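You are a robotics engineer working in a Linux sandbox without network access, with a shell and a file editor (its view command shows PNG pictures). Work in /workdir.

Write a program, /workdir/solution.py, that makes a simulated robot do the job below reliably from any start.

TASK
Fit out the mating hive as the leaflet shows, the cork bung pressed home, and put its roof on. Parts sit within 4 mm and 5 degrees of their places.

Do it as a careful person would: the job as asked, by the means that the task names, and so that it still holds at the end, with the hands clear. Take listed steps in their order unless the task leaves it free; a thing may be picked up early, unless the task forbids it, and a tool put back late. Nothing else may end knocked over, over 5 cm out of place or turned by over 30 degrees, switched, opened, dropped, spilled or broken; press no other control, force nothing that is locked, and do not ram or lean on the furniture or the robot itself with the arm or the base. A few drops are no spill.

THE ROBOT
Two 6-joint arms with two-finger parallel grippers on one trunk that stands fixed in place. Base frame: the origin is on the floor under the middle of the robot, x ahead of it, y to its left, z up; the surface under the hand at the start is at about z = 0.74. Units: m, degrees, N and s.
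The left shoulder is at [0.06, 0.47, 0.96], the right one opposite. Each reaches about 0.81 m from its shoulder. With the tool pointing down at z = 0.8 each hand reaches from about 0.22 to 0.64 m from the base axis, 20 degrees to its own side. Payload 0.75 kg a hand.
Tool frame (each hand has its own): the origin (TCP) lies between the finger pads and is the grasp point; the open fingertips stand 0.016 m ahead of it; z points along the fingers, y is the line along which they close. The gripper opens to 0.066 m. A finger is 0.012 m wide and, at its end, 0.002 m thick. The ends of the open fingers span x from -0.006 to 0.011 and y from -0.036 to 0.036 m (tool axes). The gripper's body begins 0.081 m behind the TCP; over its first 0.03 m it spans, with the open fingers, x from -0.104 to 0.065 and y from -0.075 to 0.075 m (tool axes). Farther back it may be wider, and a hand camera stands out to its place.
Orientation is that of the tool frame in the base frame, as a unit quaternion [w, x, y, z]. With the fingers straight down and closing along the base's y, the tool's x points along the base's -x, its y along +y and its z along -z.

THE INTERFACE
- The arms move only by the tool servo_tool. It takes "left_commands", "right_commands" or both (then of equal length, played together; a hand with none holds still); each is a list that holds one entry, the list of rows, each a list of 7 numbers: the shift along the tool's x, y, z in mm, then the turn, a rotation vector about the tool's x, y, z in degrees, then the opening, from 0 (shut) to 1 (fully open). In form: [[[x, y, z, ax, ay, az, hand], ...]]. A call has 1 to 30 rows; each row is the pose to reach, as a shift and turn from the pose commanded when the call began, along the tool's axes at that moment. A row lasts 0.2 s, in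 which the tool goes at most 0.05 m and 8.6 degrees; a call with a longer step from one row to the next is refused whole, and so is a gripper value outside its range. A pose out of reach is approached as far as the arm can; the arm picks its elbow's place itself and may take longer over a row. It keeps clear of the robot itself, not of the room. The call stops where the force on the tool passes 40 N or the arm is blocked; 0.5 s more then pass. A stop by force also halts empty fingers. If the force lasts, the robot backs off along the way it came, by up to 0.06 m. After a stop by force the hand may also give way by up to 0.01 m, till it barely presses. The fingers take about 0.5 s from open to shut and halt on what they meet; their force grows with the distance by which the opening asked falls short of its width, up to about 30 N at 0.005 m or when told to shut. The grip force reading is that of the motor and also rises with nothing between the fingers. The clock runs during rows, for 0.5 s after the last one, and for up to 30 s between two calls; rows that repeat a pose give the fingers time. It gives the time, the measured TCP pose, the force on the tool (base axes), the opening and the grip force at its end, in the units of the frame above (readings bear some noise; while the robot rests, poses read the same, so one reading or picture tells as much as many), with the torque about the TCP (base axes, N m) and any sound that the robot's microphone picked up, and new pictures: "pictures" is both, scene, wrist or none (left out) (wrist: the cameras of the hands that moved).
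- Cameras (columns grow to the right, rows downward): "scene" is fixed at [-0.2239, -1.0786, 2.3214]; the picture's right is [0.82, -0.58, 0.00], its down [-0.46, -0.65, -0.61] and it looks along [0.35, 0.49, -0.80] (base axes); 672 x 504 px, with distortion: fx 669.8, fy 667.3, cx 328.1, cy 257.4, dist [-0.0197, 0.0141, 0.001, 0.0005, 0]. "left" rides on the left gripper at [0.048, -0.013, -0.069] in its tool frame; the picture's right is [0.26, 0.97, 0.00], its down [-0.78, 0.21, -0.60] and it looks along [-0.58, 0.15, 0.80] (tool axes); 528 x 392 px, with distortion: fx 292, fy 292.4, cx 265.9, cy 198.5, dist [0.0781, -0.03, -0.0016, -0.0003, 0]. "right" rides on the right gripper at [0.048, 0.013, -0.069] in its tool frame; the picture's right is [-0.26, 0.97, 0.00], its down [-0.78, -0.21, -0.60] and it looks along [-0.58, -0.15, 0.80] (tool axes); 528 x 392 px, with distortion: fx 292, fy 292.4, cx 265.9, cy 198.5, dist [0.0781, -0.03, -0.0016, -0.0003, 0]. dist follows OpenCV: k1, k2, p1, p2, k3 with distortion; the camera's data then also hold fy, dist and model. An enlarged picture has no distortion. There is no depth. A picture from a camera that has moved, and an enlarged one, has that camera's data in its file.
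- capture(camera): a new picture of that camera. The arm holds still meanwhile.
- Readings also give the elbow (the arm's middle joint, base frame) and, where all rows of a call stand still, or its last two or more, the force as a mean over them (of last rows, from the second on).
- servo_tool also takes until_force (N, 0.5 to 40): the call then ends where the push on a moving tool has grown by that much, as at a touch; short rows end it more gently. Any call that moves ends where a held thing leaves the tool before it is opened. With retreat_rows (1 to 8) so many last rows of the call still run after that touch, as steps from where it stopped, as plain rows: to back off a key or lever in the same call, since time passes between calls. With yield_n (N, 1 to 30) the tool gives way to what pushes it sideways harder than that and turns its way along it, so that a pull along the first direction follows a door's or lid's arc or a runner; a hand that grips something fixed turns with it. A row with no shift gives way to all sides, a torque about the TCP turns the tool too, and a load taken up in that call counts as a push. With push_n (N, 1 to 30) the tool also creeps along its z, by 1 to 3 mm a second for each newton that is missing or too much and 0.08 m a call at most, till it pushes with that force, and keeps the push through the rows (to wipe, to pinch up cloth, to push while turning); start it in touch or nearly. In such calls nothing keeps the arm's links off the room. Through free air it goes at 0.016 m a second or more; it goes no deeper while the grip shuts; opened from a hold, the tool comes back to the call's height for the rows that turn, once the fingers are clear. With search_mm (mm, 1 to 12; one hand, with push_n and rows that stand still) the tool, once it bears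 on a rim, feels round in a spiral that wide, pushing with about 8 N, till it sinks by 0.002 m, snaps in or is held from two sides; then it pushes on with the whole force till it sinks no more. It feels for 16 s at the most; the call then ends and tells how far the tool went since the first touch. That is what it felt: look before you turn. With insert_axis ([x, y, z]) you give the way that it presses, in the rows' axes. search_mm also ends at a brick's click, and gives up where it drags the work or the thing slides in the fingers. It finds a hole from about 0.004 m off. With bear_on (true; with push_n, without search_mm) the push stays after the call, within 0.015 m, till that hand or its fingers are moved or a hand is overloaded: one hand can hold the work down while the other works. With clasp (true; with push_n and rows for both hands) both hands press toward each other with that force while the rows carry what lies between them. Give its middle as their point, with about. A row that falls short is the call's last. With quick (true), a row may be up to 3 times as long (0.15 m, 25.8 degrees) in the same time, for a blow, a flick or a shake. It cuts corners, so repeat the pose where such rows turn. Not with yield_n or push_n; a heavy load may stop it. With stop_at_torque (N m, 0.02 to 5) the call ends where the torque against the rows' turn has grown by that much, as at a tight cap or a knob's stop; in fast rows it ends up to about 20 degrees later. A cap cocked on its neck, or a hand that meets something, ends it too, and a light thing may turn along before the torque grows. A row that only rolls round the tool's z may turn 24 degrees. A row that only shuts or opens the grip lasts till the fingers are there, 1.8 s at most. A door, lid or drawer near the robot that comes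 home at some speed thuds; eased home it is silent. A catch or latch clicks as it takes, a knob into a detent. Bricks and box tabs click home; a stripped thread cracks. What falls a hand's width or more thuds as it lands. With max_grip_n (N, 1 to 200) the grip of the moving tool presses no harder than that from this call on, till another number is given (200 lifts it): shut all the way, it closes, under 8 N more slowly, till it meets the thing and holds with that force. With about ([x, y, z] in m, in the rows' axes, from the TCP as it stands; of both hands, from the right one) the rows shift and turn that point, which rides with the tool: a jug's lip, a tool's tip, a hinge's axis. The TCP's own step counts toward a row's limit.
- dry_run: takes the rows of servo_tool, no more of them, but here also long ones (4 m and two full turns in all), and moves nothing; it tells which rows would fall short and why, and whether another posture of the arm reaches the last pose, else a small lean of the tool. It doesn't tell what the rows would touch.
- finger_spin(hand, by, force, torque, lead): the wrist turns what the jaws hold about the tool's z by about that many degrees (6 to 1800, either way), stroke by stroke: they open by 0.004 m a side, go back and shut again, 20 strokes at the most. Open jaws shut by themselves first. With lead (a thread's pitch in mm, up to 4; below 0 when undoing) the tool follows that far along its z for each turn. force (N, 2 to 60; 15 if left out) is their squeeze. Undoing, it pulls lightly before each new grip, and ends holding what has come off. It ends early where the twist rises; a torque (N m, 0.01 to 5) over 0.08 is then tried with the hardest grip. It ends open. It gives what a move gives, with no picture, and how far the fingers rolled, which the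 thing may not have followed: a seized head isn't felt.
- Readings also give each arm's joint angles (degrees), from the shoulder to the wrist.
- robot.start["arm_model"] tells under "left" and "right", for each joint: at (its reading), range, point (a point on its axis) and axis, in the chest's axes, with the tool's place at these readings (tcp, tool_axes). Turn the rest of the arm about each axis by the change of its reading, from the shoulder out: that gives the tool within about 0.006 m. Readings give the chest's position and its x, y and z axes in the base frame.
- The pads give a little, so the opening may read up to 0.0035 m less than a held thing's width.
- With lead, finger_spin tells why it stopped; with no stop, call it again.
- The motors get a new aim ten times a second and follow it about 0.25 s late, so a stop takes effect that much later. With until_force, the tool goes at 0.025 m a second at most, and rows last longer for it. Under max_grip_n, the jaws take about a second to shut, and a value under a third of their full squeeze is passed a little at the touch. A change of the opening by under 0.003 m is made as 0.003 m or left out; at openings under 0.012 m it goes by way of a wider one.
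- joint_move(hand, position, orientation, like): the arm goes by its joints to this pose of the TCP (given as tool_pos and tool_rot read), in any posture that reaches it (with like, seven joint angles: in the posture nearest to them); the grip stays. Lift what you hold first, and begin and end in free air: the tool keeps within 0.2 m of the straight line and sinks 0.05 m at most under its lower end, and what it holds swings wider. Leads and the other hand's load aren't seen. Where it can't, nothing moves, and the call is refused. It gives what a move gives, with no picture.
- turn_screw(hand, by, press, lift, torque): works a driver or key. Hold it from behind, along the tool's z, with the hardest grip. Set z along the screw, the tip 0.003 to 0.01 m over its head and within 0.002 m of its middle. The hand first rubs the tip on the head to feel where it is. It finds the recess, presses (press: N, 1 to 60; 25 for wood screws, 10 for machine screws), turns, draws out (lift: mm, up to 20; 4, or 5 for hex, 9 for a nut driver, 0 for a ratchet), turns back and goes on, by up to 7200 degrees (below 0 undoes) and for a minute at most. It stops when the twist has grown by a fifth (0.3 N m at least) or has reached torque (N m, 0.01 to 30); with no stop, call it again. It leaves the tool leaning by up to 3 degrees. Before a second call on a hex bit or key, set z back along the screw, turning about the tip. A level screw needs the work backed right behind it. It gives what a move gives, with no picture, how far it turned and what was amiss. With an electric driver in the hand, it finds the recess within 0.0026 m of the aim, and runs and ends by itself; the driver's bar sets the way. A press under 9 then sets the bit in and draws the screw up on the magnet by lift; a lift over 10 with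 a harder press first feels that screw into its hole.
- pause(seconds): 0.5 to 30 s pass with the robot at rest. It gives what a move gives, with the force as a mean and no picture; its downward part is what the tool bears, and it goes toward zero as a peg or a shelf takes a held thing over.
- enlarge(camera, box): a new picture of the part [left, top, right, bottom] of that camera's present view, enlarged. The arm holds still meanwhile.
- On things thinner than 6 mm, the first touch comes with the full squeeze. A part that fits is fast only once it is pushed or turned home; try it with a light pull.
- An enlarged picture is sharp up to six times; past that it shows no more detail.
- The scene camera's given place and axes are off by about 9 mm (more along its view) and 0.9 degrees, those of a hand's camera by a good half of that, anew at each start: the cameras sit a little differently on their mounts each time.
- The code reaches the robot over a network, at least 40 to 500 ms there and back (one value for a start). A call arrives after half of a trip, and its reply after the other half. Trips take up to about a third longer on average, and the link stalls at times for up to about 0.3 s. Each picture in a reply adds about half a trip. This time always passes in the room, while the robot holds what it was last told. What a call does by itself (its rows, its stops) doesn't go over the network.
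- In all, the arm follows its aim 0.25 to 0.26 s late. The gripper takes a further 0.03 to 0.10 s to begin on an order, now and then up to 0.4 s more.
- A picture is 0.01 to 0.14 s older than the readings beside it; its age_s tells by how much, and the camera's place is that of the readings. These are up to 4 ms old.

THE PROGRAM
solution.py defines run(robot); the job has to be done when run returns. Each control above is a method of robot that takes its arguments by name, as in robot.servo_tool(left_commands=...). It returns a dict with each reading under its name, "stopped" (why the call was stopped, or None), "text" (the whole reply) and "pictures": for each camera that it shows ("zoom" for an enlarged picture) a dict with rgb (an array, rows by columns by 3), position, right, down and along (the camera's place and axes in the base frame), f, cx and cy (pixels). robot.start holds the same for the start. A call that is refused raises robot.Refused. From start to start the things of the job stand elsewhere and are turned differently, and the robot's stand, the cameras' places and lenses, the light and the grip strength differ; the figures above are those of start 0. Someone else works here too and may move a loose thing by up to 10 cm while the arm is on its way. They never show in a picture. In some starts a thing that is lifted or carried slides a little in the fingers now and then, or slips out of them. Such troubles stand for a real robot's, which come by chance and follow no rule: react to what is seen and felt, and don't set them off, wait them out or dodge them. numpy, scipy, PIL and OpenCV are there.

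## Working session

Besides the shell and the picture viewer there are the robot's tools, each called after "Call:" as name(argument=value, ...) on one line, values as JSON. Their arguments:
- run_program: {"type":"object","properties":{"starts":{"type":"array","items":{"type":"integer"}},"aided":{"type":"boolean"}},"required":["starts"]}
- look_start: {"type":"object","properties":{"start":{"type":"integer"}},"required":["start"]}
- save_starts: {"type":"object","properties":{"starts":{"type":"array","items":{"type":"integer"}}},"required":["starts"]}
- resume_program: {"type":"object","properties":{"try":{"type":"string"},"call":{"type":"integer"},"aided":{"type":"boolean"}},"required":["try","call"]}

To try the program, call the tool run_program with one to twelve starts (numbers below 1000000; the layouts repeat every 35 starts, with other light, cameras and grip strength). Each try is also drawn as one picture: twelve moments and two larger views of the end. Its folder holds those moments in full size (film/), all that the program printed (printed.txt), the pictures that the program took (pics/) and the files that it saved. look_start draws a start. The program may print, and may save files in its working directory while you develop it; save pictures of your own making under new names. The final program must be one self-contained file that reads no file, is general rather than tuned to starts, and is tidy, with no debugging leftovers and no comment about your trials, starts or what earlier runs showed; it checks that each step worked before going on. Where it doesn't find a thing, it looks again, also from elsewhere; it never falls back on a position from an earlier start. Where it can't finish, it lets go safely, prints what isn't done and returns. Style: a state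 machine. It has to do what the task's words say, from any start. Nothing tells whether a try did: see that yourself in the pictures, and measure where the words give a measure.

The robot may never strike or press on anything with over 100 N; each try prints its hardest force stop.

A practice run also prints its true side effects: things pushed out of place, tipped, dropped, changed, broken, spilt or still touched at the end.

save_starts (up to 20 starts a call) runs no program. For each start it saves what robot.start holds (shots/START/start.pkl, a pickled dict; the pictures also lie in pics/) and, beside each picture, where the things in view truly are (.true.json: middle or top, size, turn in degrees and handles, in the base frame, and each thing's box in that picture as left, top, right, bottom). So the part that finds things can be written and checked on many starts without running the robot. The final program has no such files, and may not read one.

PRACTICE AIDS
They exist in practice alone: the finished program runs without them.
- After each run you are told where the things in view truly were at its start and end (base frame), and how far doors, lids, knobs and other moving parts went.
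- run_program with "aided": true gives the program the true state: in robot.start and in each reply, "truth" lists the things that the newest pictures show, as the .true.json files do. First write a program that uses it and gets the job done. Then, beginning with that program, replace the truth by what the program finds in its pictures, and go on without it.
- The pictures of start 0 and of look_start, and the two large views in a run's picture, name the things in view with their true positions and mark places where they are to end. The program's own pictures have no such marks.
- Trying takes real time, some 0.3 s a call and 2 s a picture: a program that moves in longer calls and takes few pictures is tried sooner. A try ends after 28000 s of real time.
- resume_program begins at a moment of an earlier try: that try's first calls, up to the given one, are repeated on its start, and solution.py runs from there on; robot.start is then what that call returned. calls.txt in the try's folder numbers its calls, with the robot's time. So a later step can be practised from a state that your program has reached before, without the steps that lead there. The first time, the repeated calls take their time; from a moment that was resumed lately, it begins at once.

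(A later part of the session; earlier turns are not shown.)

```bash
cd /workdir; wc -l src/*; cat src/e_arm.py
```

```text
   220 src/a_geometry.py
   130 src/b_parts.py
   221 src/c_vision.py
   148 src/d_belief.py
   321 src/e_arm.py
   292 src/f_cell.py
   270 src/g_plan.py
   210 src/h_find.py
   367 src/j_job.py
  2179 total


# ------------------------------------------------------------------------------------------- arms

UPPER, BEND, FORE, HAND = 305.8, 11.22, 300.0, 200.0
OPEN, HOVER = 66.0, 45.0
DEAR = 25.0         # the least cost of a posture that draws on a safety margin
LOWEST, HIGHEST = np.array([-100, -60, 31, -125, 18, -168]), np.array([100, 66, 150, 125, 120, 168])


def joint_frames(q):
    """The frames of the six joints, after each has turned, and the tool's, from the shoulder."""
    frames = [turn('z', q[..., 0])]
    for link, axis, angle in ((0, 'y', q[..., 1] + BEND), (UPPER, 'y', q[..., 2] - BEND), (FORE, 'z', q[..., 3]),
                              (0, 'y', q[..., 4]), (0, 'z', q[..., 5])):
        frames.append(frames[-1] @ shift(z=link) @ turn(axis, angle))
    return frames + [frames[-1] @ shift(z=HAND)]


def joint_angles(T):
    """Joint angles, elbow up, for a tool pose from the shoulder; the arm is straight where it falls short."""
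    wrist = T[..., :3, 3] - HAND * T[..., :3, 2]
    far = norm(wrist, axis=-1)
    bend = np.arccos(np.clip((far ** 2 - UPPER ** 2 - FORE ** 2) / (2 * UPPER * FORE), -1, 1))
    lift = np.arccos(wrist[..., 2] / far) - np.arctan2(FORE * np.sin(bend), UPPER + FORE * np.cos(bend))
    swing, lift, bend = np.degrees([np.arctan2(wrist[..., 1], wrist[..., 0]), lift, bend])
    M = inv(turn('z', swing) @ turn('y', lift + bend)) @ T
    hand = np.degrees([np.arctan2(M[..., 1, 2], M[..., 0, 2]), np.arccos(np.clip(M[..., 2, 2], -1, 1)),
                       np.arctan2(M[..., 2, 1], -M[..., 2, 0])])
    return np.stack([swing, lift - BEND, bend + BEND, *hand], -1)


def weight_on_joints(frames):
    """Roughly the share of its greatest gravity torque that each joint bears."""
    elbow, wrist, hand = frames[2][..., :3, 3], frames[3][..., :3, 3], (frames[6] @ shift(-15, 0, -90))[..., :3, 3]
    centres = [hand * 0, (elbow + wrist + hand) / 3, (wrist + hand) / 2, hand, hand, hand]
    arms = [np.cross(centre - frame[..., :3, 3], (0, 0, -1)) for centre, frame in zip(centres, frames)]
    return np.stack([(arm * frame[..., :3, axis]).sum(-1) / most for arm, frame, axis, most in
                     zip(arms, frames, (2, 1, 1, 2, 1, 2), (1, 500, 350, 110, 110, 110))], -1)


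def strain(q):
    """A cost that grows near the ends of the joints' ranges."""
    room = np.minimum(q - LOWEST, HIGHEST - q)
    return 2 * (np.maximum(0, 1 - room / (20, 10, 14, 40, 15, 15)) ** 2).sum(-1) + reserve((-room / (9, 3, 6, 9, 4, 4)).max(-1))


def reserve(share):
    """The cost of drawing on this share of a safety margin: so high that any other way is preferred."""
    return np.where(share <= 0, 0, np.where(share < 1, DEAR * (1 + 2 * share), np.inf))


def finger_section(z):
    """Extent along x, and along y beyond the pinched face, of a finger at this z of the tool."""
    levels = (-82, -53, -44, -36, 16)
    return [np.interp(z, levels, v) for v in ((-23, -25, -23.5, -21.1, -2.4), (22, 29, 26, 18.1, 8),
                                              (9, 6.6, 5.7, 4.9, -0.5), (28, 26, 25, 24, 0.5))]


def finger_solids(side, half_opening, fat=0.0):
    def section(z):
        x0, x1, y0, y1 = finger_section(z)
        return cuboid(x0 - fat, x1 + fat, side * (half_opening + y0 - fat), side * (half_opening + y1 + fat), z, z + fat)
    return [(np.vstack([section(16), section(-36)]), 'black'),
            (np.vstack([section(z) for z in (-36, -44, -53, -82)]), 'plain')]


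@lru_cache(maxsize=None)
def finger_balls(opening):
    """Points all over both fingers."""
    points = []
    for z in (16, 13, 10, 7, 3, -1, -6, -11, -17, -23, -29, -36, -44, -53, -65):
        x0, x1, y0, y1 = finger_section(z)
        points += [(x, side * (opening / 2 + y), z) for x in np.linspace(x0, x1, 3 if z > -15 else 4) for y in (y0, y1) for side in (-1, 1)]
    return np.array(points)


class Joints(Node):
    """The pose that the motors' readings give, corrected for each joint's offset and its give under weight."""

    def __init__(self, belief, parent, readings):
        self.parent, self.readings = parent, readings
        root = np.diag([0.3, 0.45, 0.3, 1.9, 1.4, 1.9, 0, 0.15, 0.15, 0.25, 0.2, 0.1])
        root[0, 3] = -0.5           # the waist's offset partly makes up for the forearm's
        belief.enrol(self, root @ root.T)

    def reset(self):
        self.errors = np.zeros(12)
        self.loosen(self.prior, keep=0)
        self.nudge(0)

    def error(self, q):
        return self.errors[:6] + self.errors[6:] * weight_on_joints(joint_frames(q))

    def nudge(self, step):
        self.errors += step
        self.local = joint_frames(self.readings + self.error(self.readings))[-1]

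    def sensitivity(self):
        frames = joint_frames(self.readings + self.error(self.readings))
        J = np.radians([adjoint(inv(frames[-1]) @ frame)[:, 3 + axis] for frame, axis in zip(frames, (2, 1, 1, 2, 1, 2))]).T
        return np.c_[J, J * weight_on_joints(frames)]


class Stopped(Exception):
    """The robot cut a move short."""


class Arm:
    """One arm. It aims past each joint's friction, and learns how far from every free move."""
    SWAY = spread(0.4, 0.12)

    def __init__(self, robot, belief, side):
        self.robot, self.side, self.sign = robot, side, 1 if side == 'left' else -1
        model = robot.start['arm_model'][side]
        self.shoulder = shift(*1000 * (np.array(robot.start['chest position']) + model['point'][1]))
        tool = self.tool_reading(robot.start)
        self.mount = inv(tool) @ camera_reading(robot.start['pictures'][side])
        self.base = Node(belief, None, self.shoulder, spread(2.5, 0.28))
        self.joints = Joints(belief, self.base, joint_angles(inv(self.shoulder) @ tool))
        self.flange = Node(belief, self.joints, EYE4, spread(1.3, 0.15))
        self.tool = Node(belief, self.flange, EYE4, self.SWAY)
        self.camera = Node(belief, self.tool, self.mount, spread((3, 3, 7), 0.4))
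        self.opening, self.jaws = 1000 * robot.start[side + '_opening'], OPEN
        self.other = self.held = self.grip = None
        self.calibrated = self.creeping = self.snapped = False
        self.wider, self.play_doubt = np.zeros(6), np.tile(np.diag([0.5, 0.02]), (6, 1, 1))
        self.aim = self.q + self.play(self.q)[0]
        self.fingers = [Shape(finger_solids(side, 0, 0.7), gap=50) for side in (-1, 1)]
        y = -13 * self.sign
        self.palm = Shape([(cuboid(*size), 'hand') for size in (
            (-20, 20, -73, 73, -101, -72), (-30, 30, -30, 30, -215, -100), (-106, -20, -24, 24, -133, -90),
            (20, 66, y - 9, y + 9, -88, -66))], gap=50)
        self.link = Shape([(cuboid(-28, 28, -35, 35, -30, FORE), 'link')], gap=100)
        self.palm_balls = np.array([(0, v, -87, 24) for v in range(-56, 57, 28)] + [(0, 0, z, 38) for z in range(-125, -210, -25)]
                                   + [(-82, v, -111, 32) for v in (-8, 8)] + [(-45, 0, -115, 22), (55, y, -77, 16), (32, y, -80, 12)], float)

    # -- where the arm is, and where it would be

    @property
    def q(self):
        return self.joints.readings

    def tool_reading(self, reply):
        w, x, y, z = reply[self.side + '_tool_rot']
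        return pose(1000 * np.array(reply[self.side + '_tool_pos']), Rotation.from_quat([x, y, z, w]).as_matrix())

    def read(self, reply):
        q = joint_angles(inv(self.shoulder) @ self.tool_reading(reply))
        keep = np.exp(-norm(q - self.q) / 40)
        self.tool.local = exp6(keep * log6(self.tool.local))
        self.tool.loosen((1 - keep ** 2) * self.SWAY, keep)
        self.joints.readings, self.opening = q, 1000 * reply[self.side + '_opening']
        self.joints.nudge(0)

    def unlearn(self):
        """Drop what the pictures have taught about how the arm and its camera differ from their readings."""
        self.calibrated = False
        for node in (self.base, self.joints, self.flange, self.camera):
            node.reset()

    def frames(self, q):
        """Upper arm, forearm and tool as they truly stand at these readings."""
        frames = joint_frames(q + self.joints.error(q))
        return self.base.local @ frames[1], self.base.local @ frames[2], self.base.local @ frames[6] @ self.flange.local @ self.tool.local

    def solve(self, T):
        """The readings at which the tool truly is at T."""
        q = joint_angles(inv(self.base.local) @ T @ inv(self.flange.local @ self.tool.local))
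        return q - self.joints.error(q - self.joints.errors[:6])

    def hand_bodies(self, tool, opening):
        return [(shape, tool @ shift(y=side * opening / 2)) for shape, side in zip(self.fingers, (-1, 1))] + [(self.palm, tool)]

    def bodies(self, q=None, fingers_only=False):
        upper, fore, tool = self.frames(self.q if q is None else q)
        hand = self.hand_bodies(tool, self.opening)
        return hand[:2] if fingers_only else hand + [(self.link, upper), (self.link, fore)]

    def hand_balls(self, opening):
        """Centres and radii of balls that cover the hand, in the tool's frame."""
        tips = finger_balls(round(opening))
        return np.vstack([tips, self.palm_balls[:, :3]]), np.r_[np.zeros(len(tips)), self.palm_balls[:, 3] + 3]

    def balls(self, q, opening):
        (upper, fore, tool), (hand, radii) = self.frames(q), self.hand_balls(opening)
        along = shift(z=np.arange(0, FORE, 50))[:, :3, 3]
        centres = np.concatenate([apply(tool, hand), apply(fore, along), apply(upper, along[2:])], -2)
        return centres, np.r_[radii, np.full(2 * len(along) - 2, 47)]

    def laden_balls(self, q, opening=None):
        """Balls that cover the arm at each set of readings, with points all over what it holds."""
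        centres, radii = self.balls(q, self.opening if opening is None else opening)
        if self.held:
            probes = apply(self.frames(q)[2] @ self.held.local, self.held.shape.probes)
            centres, radii = np.concatenate([centres, probes], -2), np.r_[radii, np.zeros(probes.shape[-2])]
        return centres, radii

    # -- moving

    def play(self, q):
        """Middle and half width of the band of (aim - reading) within which each joint sticks."""
        lean = np.sin(np.radians(q[1] + BEND)) - 0.5
        return (np.array([0, -1.38 - 1.2 * lean, -0.46, 0, 0.1, 0]),
                np.array([0.19, 1.19 + 0.62 * lean, 0.47, 0.14, 0.24, 0.13]) + self.wider)

    def learn(self, miss, way, travel):
        """Correct the notions of the aim and of the play from how far the driven joints missed."""
        for j in range(6):
            P, h = self.play_doubt[j], np.array([1.0, -way[j]])
            P += np.diag([0.002 + (0.004 * travel) ** 2, 0.0002])
            if way[j]:
                gain = P @ h / (h @ P @ h + 0.015 + min(0.06, (0.01 * travel) ** 2))
                self.aim[j] += gain[0] * miss[j]
                self.wider[j] = np.clip(self.wider[j] + gain[1] * miss[j], -0.12, 0.4)
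                P -= np.outer(gain, h @ P)

    def lose_aim(self):
        """The robot has changed the aim by itself, to about where the arm is."""
        self.aim = self.q + self.play(self.q)[0]
        self.play_doubt[:, 0, 0] += 0.5

    def send(self, aims, jaws, **options):
        """Play the aims as rows, in as few calls as they fit."""
        poses = joint_frames(np.vstack([self.aim, aims]))[-1]
        first = 0
        while first < len(aims):
            twists = np.array([log6(inv(poses[first]) @ T) for T in poses[first + 1:first + 31]])
            count = int(np.cumprod(norm(twists[:, 3:], axis=1) < 2.9).sum())
            rows = np.c_[twists[:count, :3], np.degrees(twists[:count, 3:]), np.clip(jaws[first:first + count] / OPEN, 0, 1)]
            reply = self.robot.servo_tool(**{self.side + '_commands': [rows.tolist()]}, **options)
            first += count
            self.aim, self.jaws, self.creeping = np.array(aims[first - 1]), jaws[first - 1], True
            self.snapped |= 'snap' in reply['text']
            for arm in (self, self.other):
                arm.read(reply)
            if reply['stopped']:
                self.lose_aim()
                raise Stopped(reply['stopped'])

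    def drive(self, path, jaws=None, free=True, hold=1):
        """Lead the readings through the path, one row for each of its points. The jaws narrow early and widen late."""
        start = q = self.q
        aim, aims, way = self.aim, [], np.zeros(6)
        for goal in path:
            middle, half = self.play(goal)
            step = np.sign(goal - q) * (np.abs(goal - q) > 0.06)
            if not aims:
                aim = q + middle + np.where(step != 0, step * half, np.clip(aim - q - middle, -half, half))
                aims.append(aim)
            aim = np.where(step != 0, goal + middle + step * half, aim)
            q, way = np.where(step != 0, goal, q), np.where(step != 0, step, way)
            aims.append(aim)
        aims = subdivided(np.vstack([self.aim, aims, [aim] * hold]), 46, 8)
        jaws = self.jaws if jaws is None else jaws
        self.send(aims, np.where(2 * np.arange(1, len(aims) + 1) < len(aims), min(jaws, self.jaws), jaws))
        if free:
            self.learn(self.q - q, way, norm(q - start))

    def swing(self, waypoints, jaws=None):
        """Go through joint-space waypoints, starting and ending gently."""
        fine = subdivided(np.vstack([self.q, waypoints]), 4, 1)
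        fine = np.vstack([self.q, fine])
        effort = np.r_[0, np.cumsum(row_shares(fine, *((26, 6) if self.held else (36, 7.2))))]
        count = int(effort[-1] + 2.5)
        speed = np.minimum(1, np.minimum(np.arange(count) + 0.8, np.arange(count)[::-1] + 0.4) / 2)
        marks = effort[-1] * np.cumsum(speed) / speed.sum()
        self.drive(np.stack([np.interp(marks, effort, angle) for angle in fine.T], 1), jaws)

    def glide(self, T, step=12.0, **options):
        """Take the tool along a straight line to T, at about step a row."""
        length, angle = apart(self.tool.pose, T)
        count = int(max(length / step, angle / 4) + 1.5)
        shares = np.linspace(0, 1, count + 1)[1:]
        path = self.solve(between(self.tool.pose, T, shares + 0.15 * np.sin(np.pi * shares) * shares))
        if (path[:, 2] < BEND + 8).any():
            raise Stopped('out of reach')
        self.drive(path, **options)

    def miss(self, T):
        """How far the held thing, or else the fingertips, are at worst from where the pose T would have them."""
        points = apply(self.held.local, self.held.shape.corners) if self.held else cuboid(-15, 15, -15, 15, -15, 15)
        return norm((apply(self.tool.pose, points) - apply(T, points)) * (1, 1, 0.5), axis=1).max()

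    def settle(self, T, tolerance=0.7, tries=6):
        """Nudge the tool until it is at T; the tolerance grows with each try."""
        for k in range(tries):
            if self.miss(T) < tolerance + 0.08 * k:
                return
            self.glide(T)

    def has(self, grip):
        """Whether the shut jaws stand as far apart as they would on this grip."""
        return max(grip.width - 5.5, 0.3) < self.opening < grip.width + 3

    def push(self, force):
        """Push straight down with this force."""
        axis = -self.tool.pose[2, :3]
        self.send(np.tile(self.aim, (15, 1)), np.full(15, self.jaws), push_n=force, insert_axis=axis.tolist())
        self.lose_aim()

    def set_jaws(self, opening, rows=2):
        self.send(np.tile(self.aim, (rows, 1)), np.full(rows, float(opening)))


def row_shares(path, length, angle):
    """How many rows of this length or angle each step of a joint-space path needs."""
    tools = joint_frames(path)[-1]
    steps = inv(tools[:-1]) @ tools[1:]
    turned = np.degrees(np.arccos(np.clip((np.trace(steps, axis1=1, axis2=2) - 2) / 2, -1, 1)))
    return np.max([norm(steps[:, :3, 3], axis=1) / length, turned / angle, np.abs(np.diff(path, axis=0)).max(1) / (1.3 * angle)], 0)


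def subdivided(path, length, angle):
    """The path, less its first point, with steps no larger than this length and angle at the tool."""
    return np.vstack([np.linspace(a, b, int(n) + 2)[1:] for a, b, n in zip(path, path[1:], row_shares(path, length, angle))])


def camera_reading(picture):
    axes = np.c_[picture['right'], picture['down'], picture['along']]
    return pose(1000 * np.array(picture['position']), Rotation.from_matrix(axes).as_matrix())
```

```bash
cd /workdir; cat src/j_job.py
```

```text
# -------------------------------------------------------------------------------------------- job

class Lost(Exception):
    """A thing is not where it was believed to be."""


class Job:
    """The state machine. Each state is a method that returns the next state."""
    TROUBLES, SETBACKS, LEGS = 25, 4, 16    # troubles borne in all and before starting over; grasps for one step
    NUDGES = (0, 0), (0, 0), (1, 0), (-1, 0), (0, 1), (0, -1), (0, 0)

    def __init__(self, robot):
        self.cell = Cell(robot)
        self.eyes, self.planner = Eyes(self.cell), Planner(self.cell)
        self.finder, self.stager = Finder(self.cell, self.eyes), Stager(self.cell, self.planner)
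        self.thing = self.goals = self.legs = self.site = self.trouble = self.failure = None
        self.troubles = self.setbacks = self.surveys = self.attempts = 0
        self.haunts, self.pressed = [], False

    def run(self):
        state = self.survey
        while state:
            try:
                state = state()
            except (Lost, Stuck, Stopped, ValueError, self.cell.robot.Refused) as trouble:
                self.trouble, self.troubles, self.setbacks = trouble, self.troubles + 1, self.setbacks + 1
                state = self.recover if self.troubles < self.TROUBLES + 5 else self.let_go

    # -- deciding

    def survey(self):
        self.thing, self.surveys, self.setbacks = None, self.surveys + 1, 0
        self.finder.search()
        if not self.finder.agreed() and self.surveys < 3:
            return self.start_over
        self.cell.bound_bench()
        return self.choose

    def start_over(self):
        """Something has been mistaken, so drop all that is believed of the arms and of where things stand."""
        for arm in self.cell.arms:
            with suppress(Stuck):
                self.cell.park(arm)
        for arm in self.cell.arms:
            arm.unlearn()
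        for thing in self.cell.on_bench():
            thing.forget()
        return self.survey

    def choose(self):
        """Tick off a step that is done and take up the next, or first move what has to be moved for it."""
        cell = self.cell
        if self.failure or len(cell.fitted) == len(STEPS):
            return self.finish
        if self.setbacks >= self.SETBACKS:
            return self.start_over
        if self.finder.wanted():
            return self.give_up('not found: ' + ', '.join(thing.name for thing in self.finder.wanted()))
        self.thing, site = cell.task()
        if seated(self.thing, site) and (self.pressed or self.thing.name != 'cork'):
            cell.fitted.append(self.thing)
            self.planner.tried.clear()
            self.attempts = self.setbacks = 0
            return self.choose
        self.haunts = []
        self.thing, self.goals = self.stager.errand(self.thing, site)
        return self.plan

    def plan(self):
        thing = self.thing
        self.legs = self.stager.plan(thing, self.goals)[1]
        if thing.holder:
            return self.carry if self.legs else self.shelve
        return self.reach if self.legs else self.give_up(f'no way to move the {thing.name}')

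    def shelve(self):
        """Put what is in the hand down somewhere; if it can't be set down properly, then just as it is held."""
        thing, planner = self.thing, self.planner
        self.goals = planner.berths(thing) + planner.free_spots(thing)
        self.legs = planner.plan(thing, self.goals)[1]
        if not self.legs:
            self.goals = planner.free_spots(thing, rests=[pose(rotation=thing.pose[:3, :3])])
            self.legs = planner.plan(thing, self.goals)[1]
        if not self.legs:
            self.failure = self.failure or f'no place to put the {thing.name} down'
        return self.carry if self.legs else self.let_go

    # -- taking

    def reach(self):
        thing, (arm, grip, _) = self.thing, self.legs[0]
        bodies = self.cell.room + self.cell.bodies(thing) + (arm.other.bodies() if thing.holder else [])
        cost = self.planner.postures(arm, thing, [grip], thing.whereabouts, bodies, True)[:, 0]
        arm.grip = grip._replace(tool=thing.kind.symmetry[cost.argmin()] @ grip.tool)
        expected = thing.pose @ arm.grip.tool
        hover = shift(z=HOVER) @ expected
        self.cell.travel(arm, hover, self.cell.widest_opening(arm, hover, grip.width))
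        if not self.eyes.look(arm.side, thing, *thing.bases[::-1]) or thing.bases and thing.bases[-1].missed:
            raise Lost(thing)
        distance, angle = apart(expected, thing.pose @ arm.grip.tool)
        return self.grasp if distance < 12 and angle < 8 or thing.holder else self.plan

    def grasp(self):
        thing, arm = self.thing, self.legs[0].arm
        self.planner.shun(arm, self.legs[0].grip.tool)
        self.attempts += 1
        if self.attempts > self.LEGS and not self.failure:
            return self.give_up(f'the {thing.name} does not get to its place')
        opening = self.cell.widest_opening(arm, thing.pose @ arm.grip.tool, arm.grip.width, arm.grip.width + 28)
        arm.glide(shift(z=22) @ thing.pose @ arm.grip.tool, jaws=opening)
        if self.eyes.look(arm.side, thing) is False:
            raise Lost(thing)
        T = thing.pose @ arm.grip.tool
        arm.settle(shift(z=22) @ T, 1.5)
        arm.glide(T, 8)
        arm.settle(T, 0.9, 4)
        arm.set_jaws(0)
        if not arm.has(arm.grip):
            arm.set_jaws(opening)
            raise Lost(thing)
        return self.drag if thing in self.cell.vessels else self.lift

    def lift(self):
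        thing, arm = self.thing, self.legs[0].arm
        giver, origin, T = thing.holder, thing.whereabouts, arm.tool.pose
        thing.hold(arm, arm.grip)
        arm.held, arm.snapped, thing.lifted, self.pressed = thing, False, True, False
        if giver:
            giver.unhand(ROOM)
            giver.glide(shift(z=HOVER) @ giver.tool.pose)
        else:
            self.haunts = [origin]
            arm.glide(shift(z=12) @ T, 6, free=False)
            arm.glide(shift(z=max(origin.rise, HOVER)) @ T)
        self.check_hold(arm)
        distance, angle = apart(inv(thing.local) @ PINCH, arm.grip.tool @ PINCH)
        return self.carry if distance < 4 and angle < 5 else self.plan

    def check_hold(self, arm):
        if not arm.has(arm.grip) or self.eyes.look(arm.side, arm.held) is False:
            raise Lost(arm.held)

    def drag(self):
        arm, grip, self.site = self.legs[0]
        self.thing.hold(arm, arm.grip)
        arm.held = self.thing
        arm.glide(self.tool_at(0), 10, free=False)
        self.site = Site(None, settled(self.thing, self.thing.pose), ())
        return self.release

    # -- bringing

    def tool_at(self, height, nudge=(0, 0)):
        """The tool's pose with the held thing this high over its site. Over its rails, the slide keeps off the wall."""
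        aside = -5 * (self.thing.name == 'slide' and self.site.base is self.cell.box and height > self.site.gates[-1] + 5)
        return shift(z=height) @ self.site.pose @ shift(*nudge) @ shift(y=aside) @ inv(self.thing.local)

    def carry(self):
        thing, (arm, grip, site) = self.thing, self.legs[0]
        if site.gates is None:
            self.cell.travel(arm, site.pose @ grip.tool)
            thing.loosen(thing.play(1))
            self.check_hold(arm)
            self.legs.pop(0)
            return self.reach
        bodies = self.cell.room + self.cell.bodies(thing)
        cost = self.planner.postures(arm, thing, [present_grip(thing)], site, bodies, False)[:, 0]
        if np.isinf(cost.min()):
            raise Stuck(f'the {thing.name} cannot be put down as it is held')
        self.site = site._replace(local=site.local @ thing.kind.symmetry[cost.argmin()])
        self.cell.travel(arm, self.tool_at(site.rise + 5))
        thing.loosen(thing.play(1))
        self.haunts = [self.site] + self.haunts[-1:]
        if site.gates:
            poses = [shift(z=gate + 3) @ self.site.pose for gate in site.gates]
            _, T = self.eyes.vantage(arm.other, thing, poses, arm.bodies(arm.solve(self.tool_at(0))))
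            if T is not None:
                self.cell.travel(arm.other, T)
        return self.insert

    def watch(self, arm):
        """Look at the held thing and its site from both hands."""
        bases, seen, missed, before = self.site.bases[::-1], [], [], self.thing.local
        for side in (arm.other.side, arm.side):
            seen.append(self.eyes.look(side, self.thing, *bases))
            missed.append(bases and bases[0].missed)
        if not arm.has(arm.grip) or not any(seen) or apart(before, self.thing.local)[1] > 14:
            raise Lost(self.thing)
        if all(missed):
            raise Lost(bases[0])

    def align(self, arm, height, nudge):
        for _ in range(4):
            arm.settle(self.tool_at(height, nudge), 1.5, 2)
            self.watch(arm)
            error = arm.miss(self.tool_at(height, nudge))
            arm.settle(self.tool_at(height, nudge))
            if error < 2.5:
                return

    def height(self):
        return height_over(self.thing, self.site)

    def lower(self, arm, height, nudge=(0, 0)):
        """Go down to this height in stages, unless the thing is held up on the way."""
        start = self.height()
        for stage in np.linspace(start, height, 2 + int(max(start - height, 0) / 32))[1:]:
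            arm.glide(self.tool_at(stage, nudge), 6, free=False)
            if self.height() > max(stage, 0) + 5:
                return

    def press(self, arm):
        """Press the cork in, then down on its head, and harder still if it has not been heard to snap home."""
        arm.push(12)
        arm.push(18)
        if not arm.snapped:
            arm.push(30)
        self.pressed = True

    def enter(self, arm, gate, below, nudge):
        """Try to take the thing through a gate and on down to the height below. Its own weight does the last bit."""
        self.align(arm, gate + 3.5, nudge)
        self.lower(arm, max(gate - 7, -1.5), nudge)
        if self.thing.name == 'cork' and self.height() < gate - 0.5:
            self.press(arm)
        self.thing.loosen(self.thing.play(1))
        self.watch(arm)
        if self.height() > gate - 2.5:
            return False
        if below < gate - 9:
            self.lower(arm, below)
        return self.height() < (1.8 if self.thing.name == 'cork' else max(below + 5, 10))

    def pass_gate(self, arm, gate, below):
        """Try a gate at several spots, each time aiming off against the way the thing has strayed on its way down."""
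        stray, middle = np.zeros(2), self.thing.shape.middle
        for nudge in self.NUDGES:
            if self.enter(arm, gate, below, nudge - stray):
                return
            off = (apply(inv(self.site.pose) @ self.thing.pose, middle)[0] - middle)[:2]
            stray = np.clip(stray + 0.4 * (off - nudge), -1.5, 1.5)
        raise Stuck(f'the {self.thing.name} does not go in')

    def insert(self):
        arm, gates = self.thing.holder, self.site.gates
        if not gates:
            self.watch(arm)
            arm.glide(self.tool_at(6))
            arm.settle(self.tool_at(6), 1.5, 3)
            self.lower(arm, -1.5)
        for gate, below in zip(gates, [gate + 6 for gate in gates[1:]] + [-1.5]):
            self.pass_gate(arm, gate, below)
        return self.release

    def release(self):
        thing, arm = self.thing, self.thing.holder
        arm.unhand(SLACK + 0.5)
        thing.rest(self.site, 4 if thing in self.cell.vessels else 2.5)
        T = arm.tool.pose
        arm.glide(shift(z=15) @ T, 6, free=False)
        arm.glide(shift(z=HOVER) @ T)
        arm.set_jaws(self.cell.widest_opening(arm, arm.tool.pose, arm.grip.width))
        return self.verify

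    def verify(self):
        """See where the thing has come to rest; from another side too if it does not show, or seems to sit badly."""
        thing, arm, site = self.thing, self.legs[0].arm, self.site
        seen = [self.eyes.look(side, thing, *site.bases[::-1]) for side in (arm.side, arm.other.side)[:1 + bool(site.gates)]]
        if not any(seen) or site.base and len(self.legs) == 1 and not seated(thing, site):
            if not self.eyes.inspect(thing) and not any(seen):
                raise Lost(thing)
        return self.plan if len(self.legs) > 1 else self.choose

    # -- troubles

    def recover(self):
        """Draw the hands back from whatever they were doing, and go on from what is known."""
        for arm in self.cell.arms:
            thing = arm.held
            if thing in self.cell.vessels:
                arm.unhand(ROOM)
                thing.rest(Site(None, settled(thing, thing.pose), ()), 4)
            elif thing and not arm.has(arm.grip):
                arm.held = None
                thing.forget()
            if arm.tool.pose[2, 3] < BENCH + 200:
                with suppress(Stopped):
                    arm.glide(shift(z=HOVER) @ arm.tool.pose, 8, free=False)
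        if self.troubles > self.TROUBLES and not self.failure:
            return self.give_up('too many troubles')
        if not self.thing:
            return self.survey
        for arm, grip, site in (self.legs or [])[:2]:
            self.planner.shun(arm, site.local @ arm.grip.tool if arm.held else grip.tool)
        if isinstance(self.trouble, Lost) or not self.thing.known:
            return self.seek
        return self.plan if self.thing.holder else self.choose

    def seek(self):
        """Find a lost thing: in the hand, where it last stood or was to go, or anywhere on the bench."""
        thing = self.trouble.args[0] if isinstance(self.trouble, Lost) else self.thing
        near = thing.pose[:3, 3]
        for arm in self.cell.arms:
            arm.base.loosen(spread(2, 0.2))
        if thing.holder:
            thing.loosen(thing.play(6))
            self.eyes.inspect(thing)
            return self.plan
        for site in [thing.site] if thing.site else self.haunts:
            thing.rest(site, 3)
            if self.eyes.inspect(thing) and not (thing.bases and thing.bases[-1].missed):
                return self.plan if self.thing.holder else self.choose
        root = (thing.bases or [thing])[-1]
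        lost = thing if root is not thing and self.eyes.inspect(root) else root
        if self.thing.holder:
            with suppress(Stuck):
                self.cell.stand_aside(self.thing.holder, near)
        lost.forget()
        self.finder.search(near)
        return self.plan if self.thing.holder and lost.known and not self.finder.wanted() else self.choose

    def give_up(self, reason):
        self.failure = self.failure or reason
        return self.shelve if self.thing and self.thing.holder else self.finish

    def let_go(self):
        """The last resort: lower what is held onto whatever is under it, and open the hand."""
        for arm in self.cell.arms:
            if arm.held:
                ways = shift(z=-np.arange(0, 500, 2.0)) @ arm.tool.pose
                q = arm.solve(ways)
                free = np.isfinite(strain(q)) & (self.cell.gaps(arm, q, self.cell.obstacles(arm)) > 0)
                with suppress(Stopped, self.cell.robot.Refused):
                    arm.glide(ways[free.argmin()], 8, free=False)
                with suppress(Stopped, self.cell.robot.Refused):
                    arm.unhand(ROOM)
                    arm.glide(shift(z=HOVER) @ arm.tool.pose, 8, free=False)
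        return self.report

    def finish(self):
        for arm in self.cell.arms:
            self.cell.park(arm)
        return self.report

    def report(self):
        left = [step[0] for step in STEPS[len(self.cell.fitted):]]
        print(f'Not done: {", ".join(left)} ({self.failure}).' if left else 'The hive is fitted out and roofed.')


def height_over(thing, site):
    """How far the corner of a thing that rides highest is over its place at the site."""
    return (apply(thing.pose, thing.shape.corners) - apply(site.pose, thing.shape.corners))[:, 2].max()


def seated(thing, site):
    """Whether a thing sits at the site well within the task's bounds, with no corner riding up on anything."""
    site = min((site._replace(local=site.local @ S) for S in thing.kind.symmetry), key=lambda site: apart(site.pose, thing.pose)[1])
    distance, angle = apart(site.pose @ shift(*thing.shape.middle), thing.pose @ shift(*thing.shape.middle))
    if len(thing.kind.symmetry) > 2:
        angle = np.degrees(norm(site.pose[:3, 2] - thing.pose[:3, 2]))
    return thing.parent is site.base and distance < 3.3 and angle < 4 and height_over(thing, site) < 3


def run(robot):
    Job(robot).run()
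```

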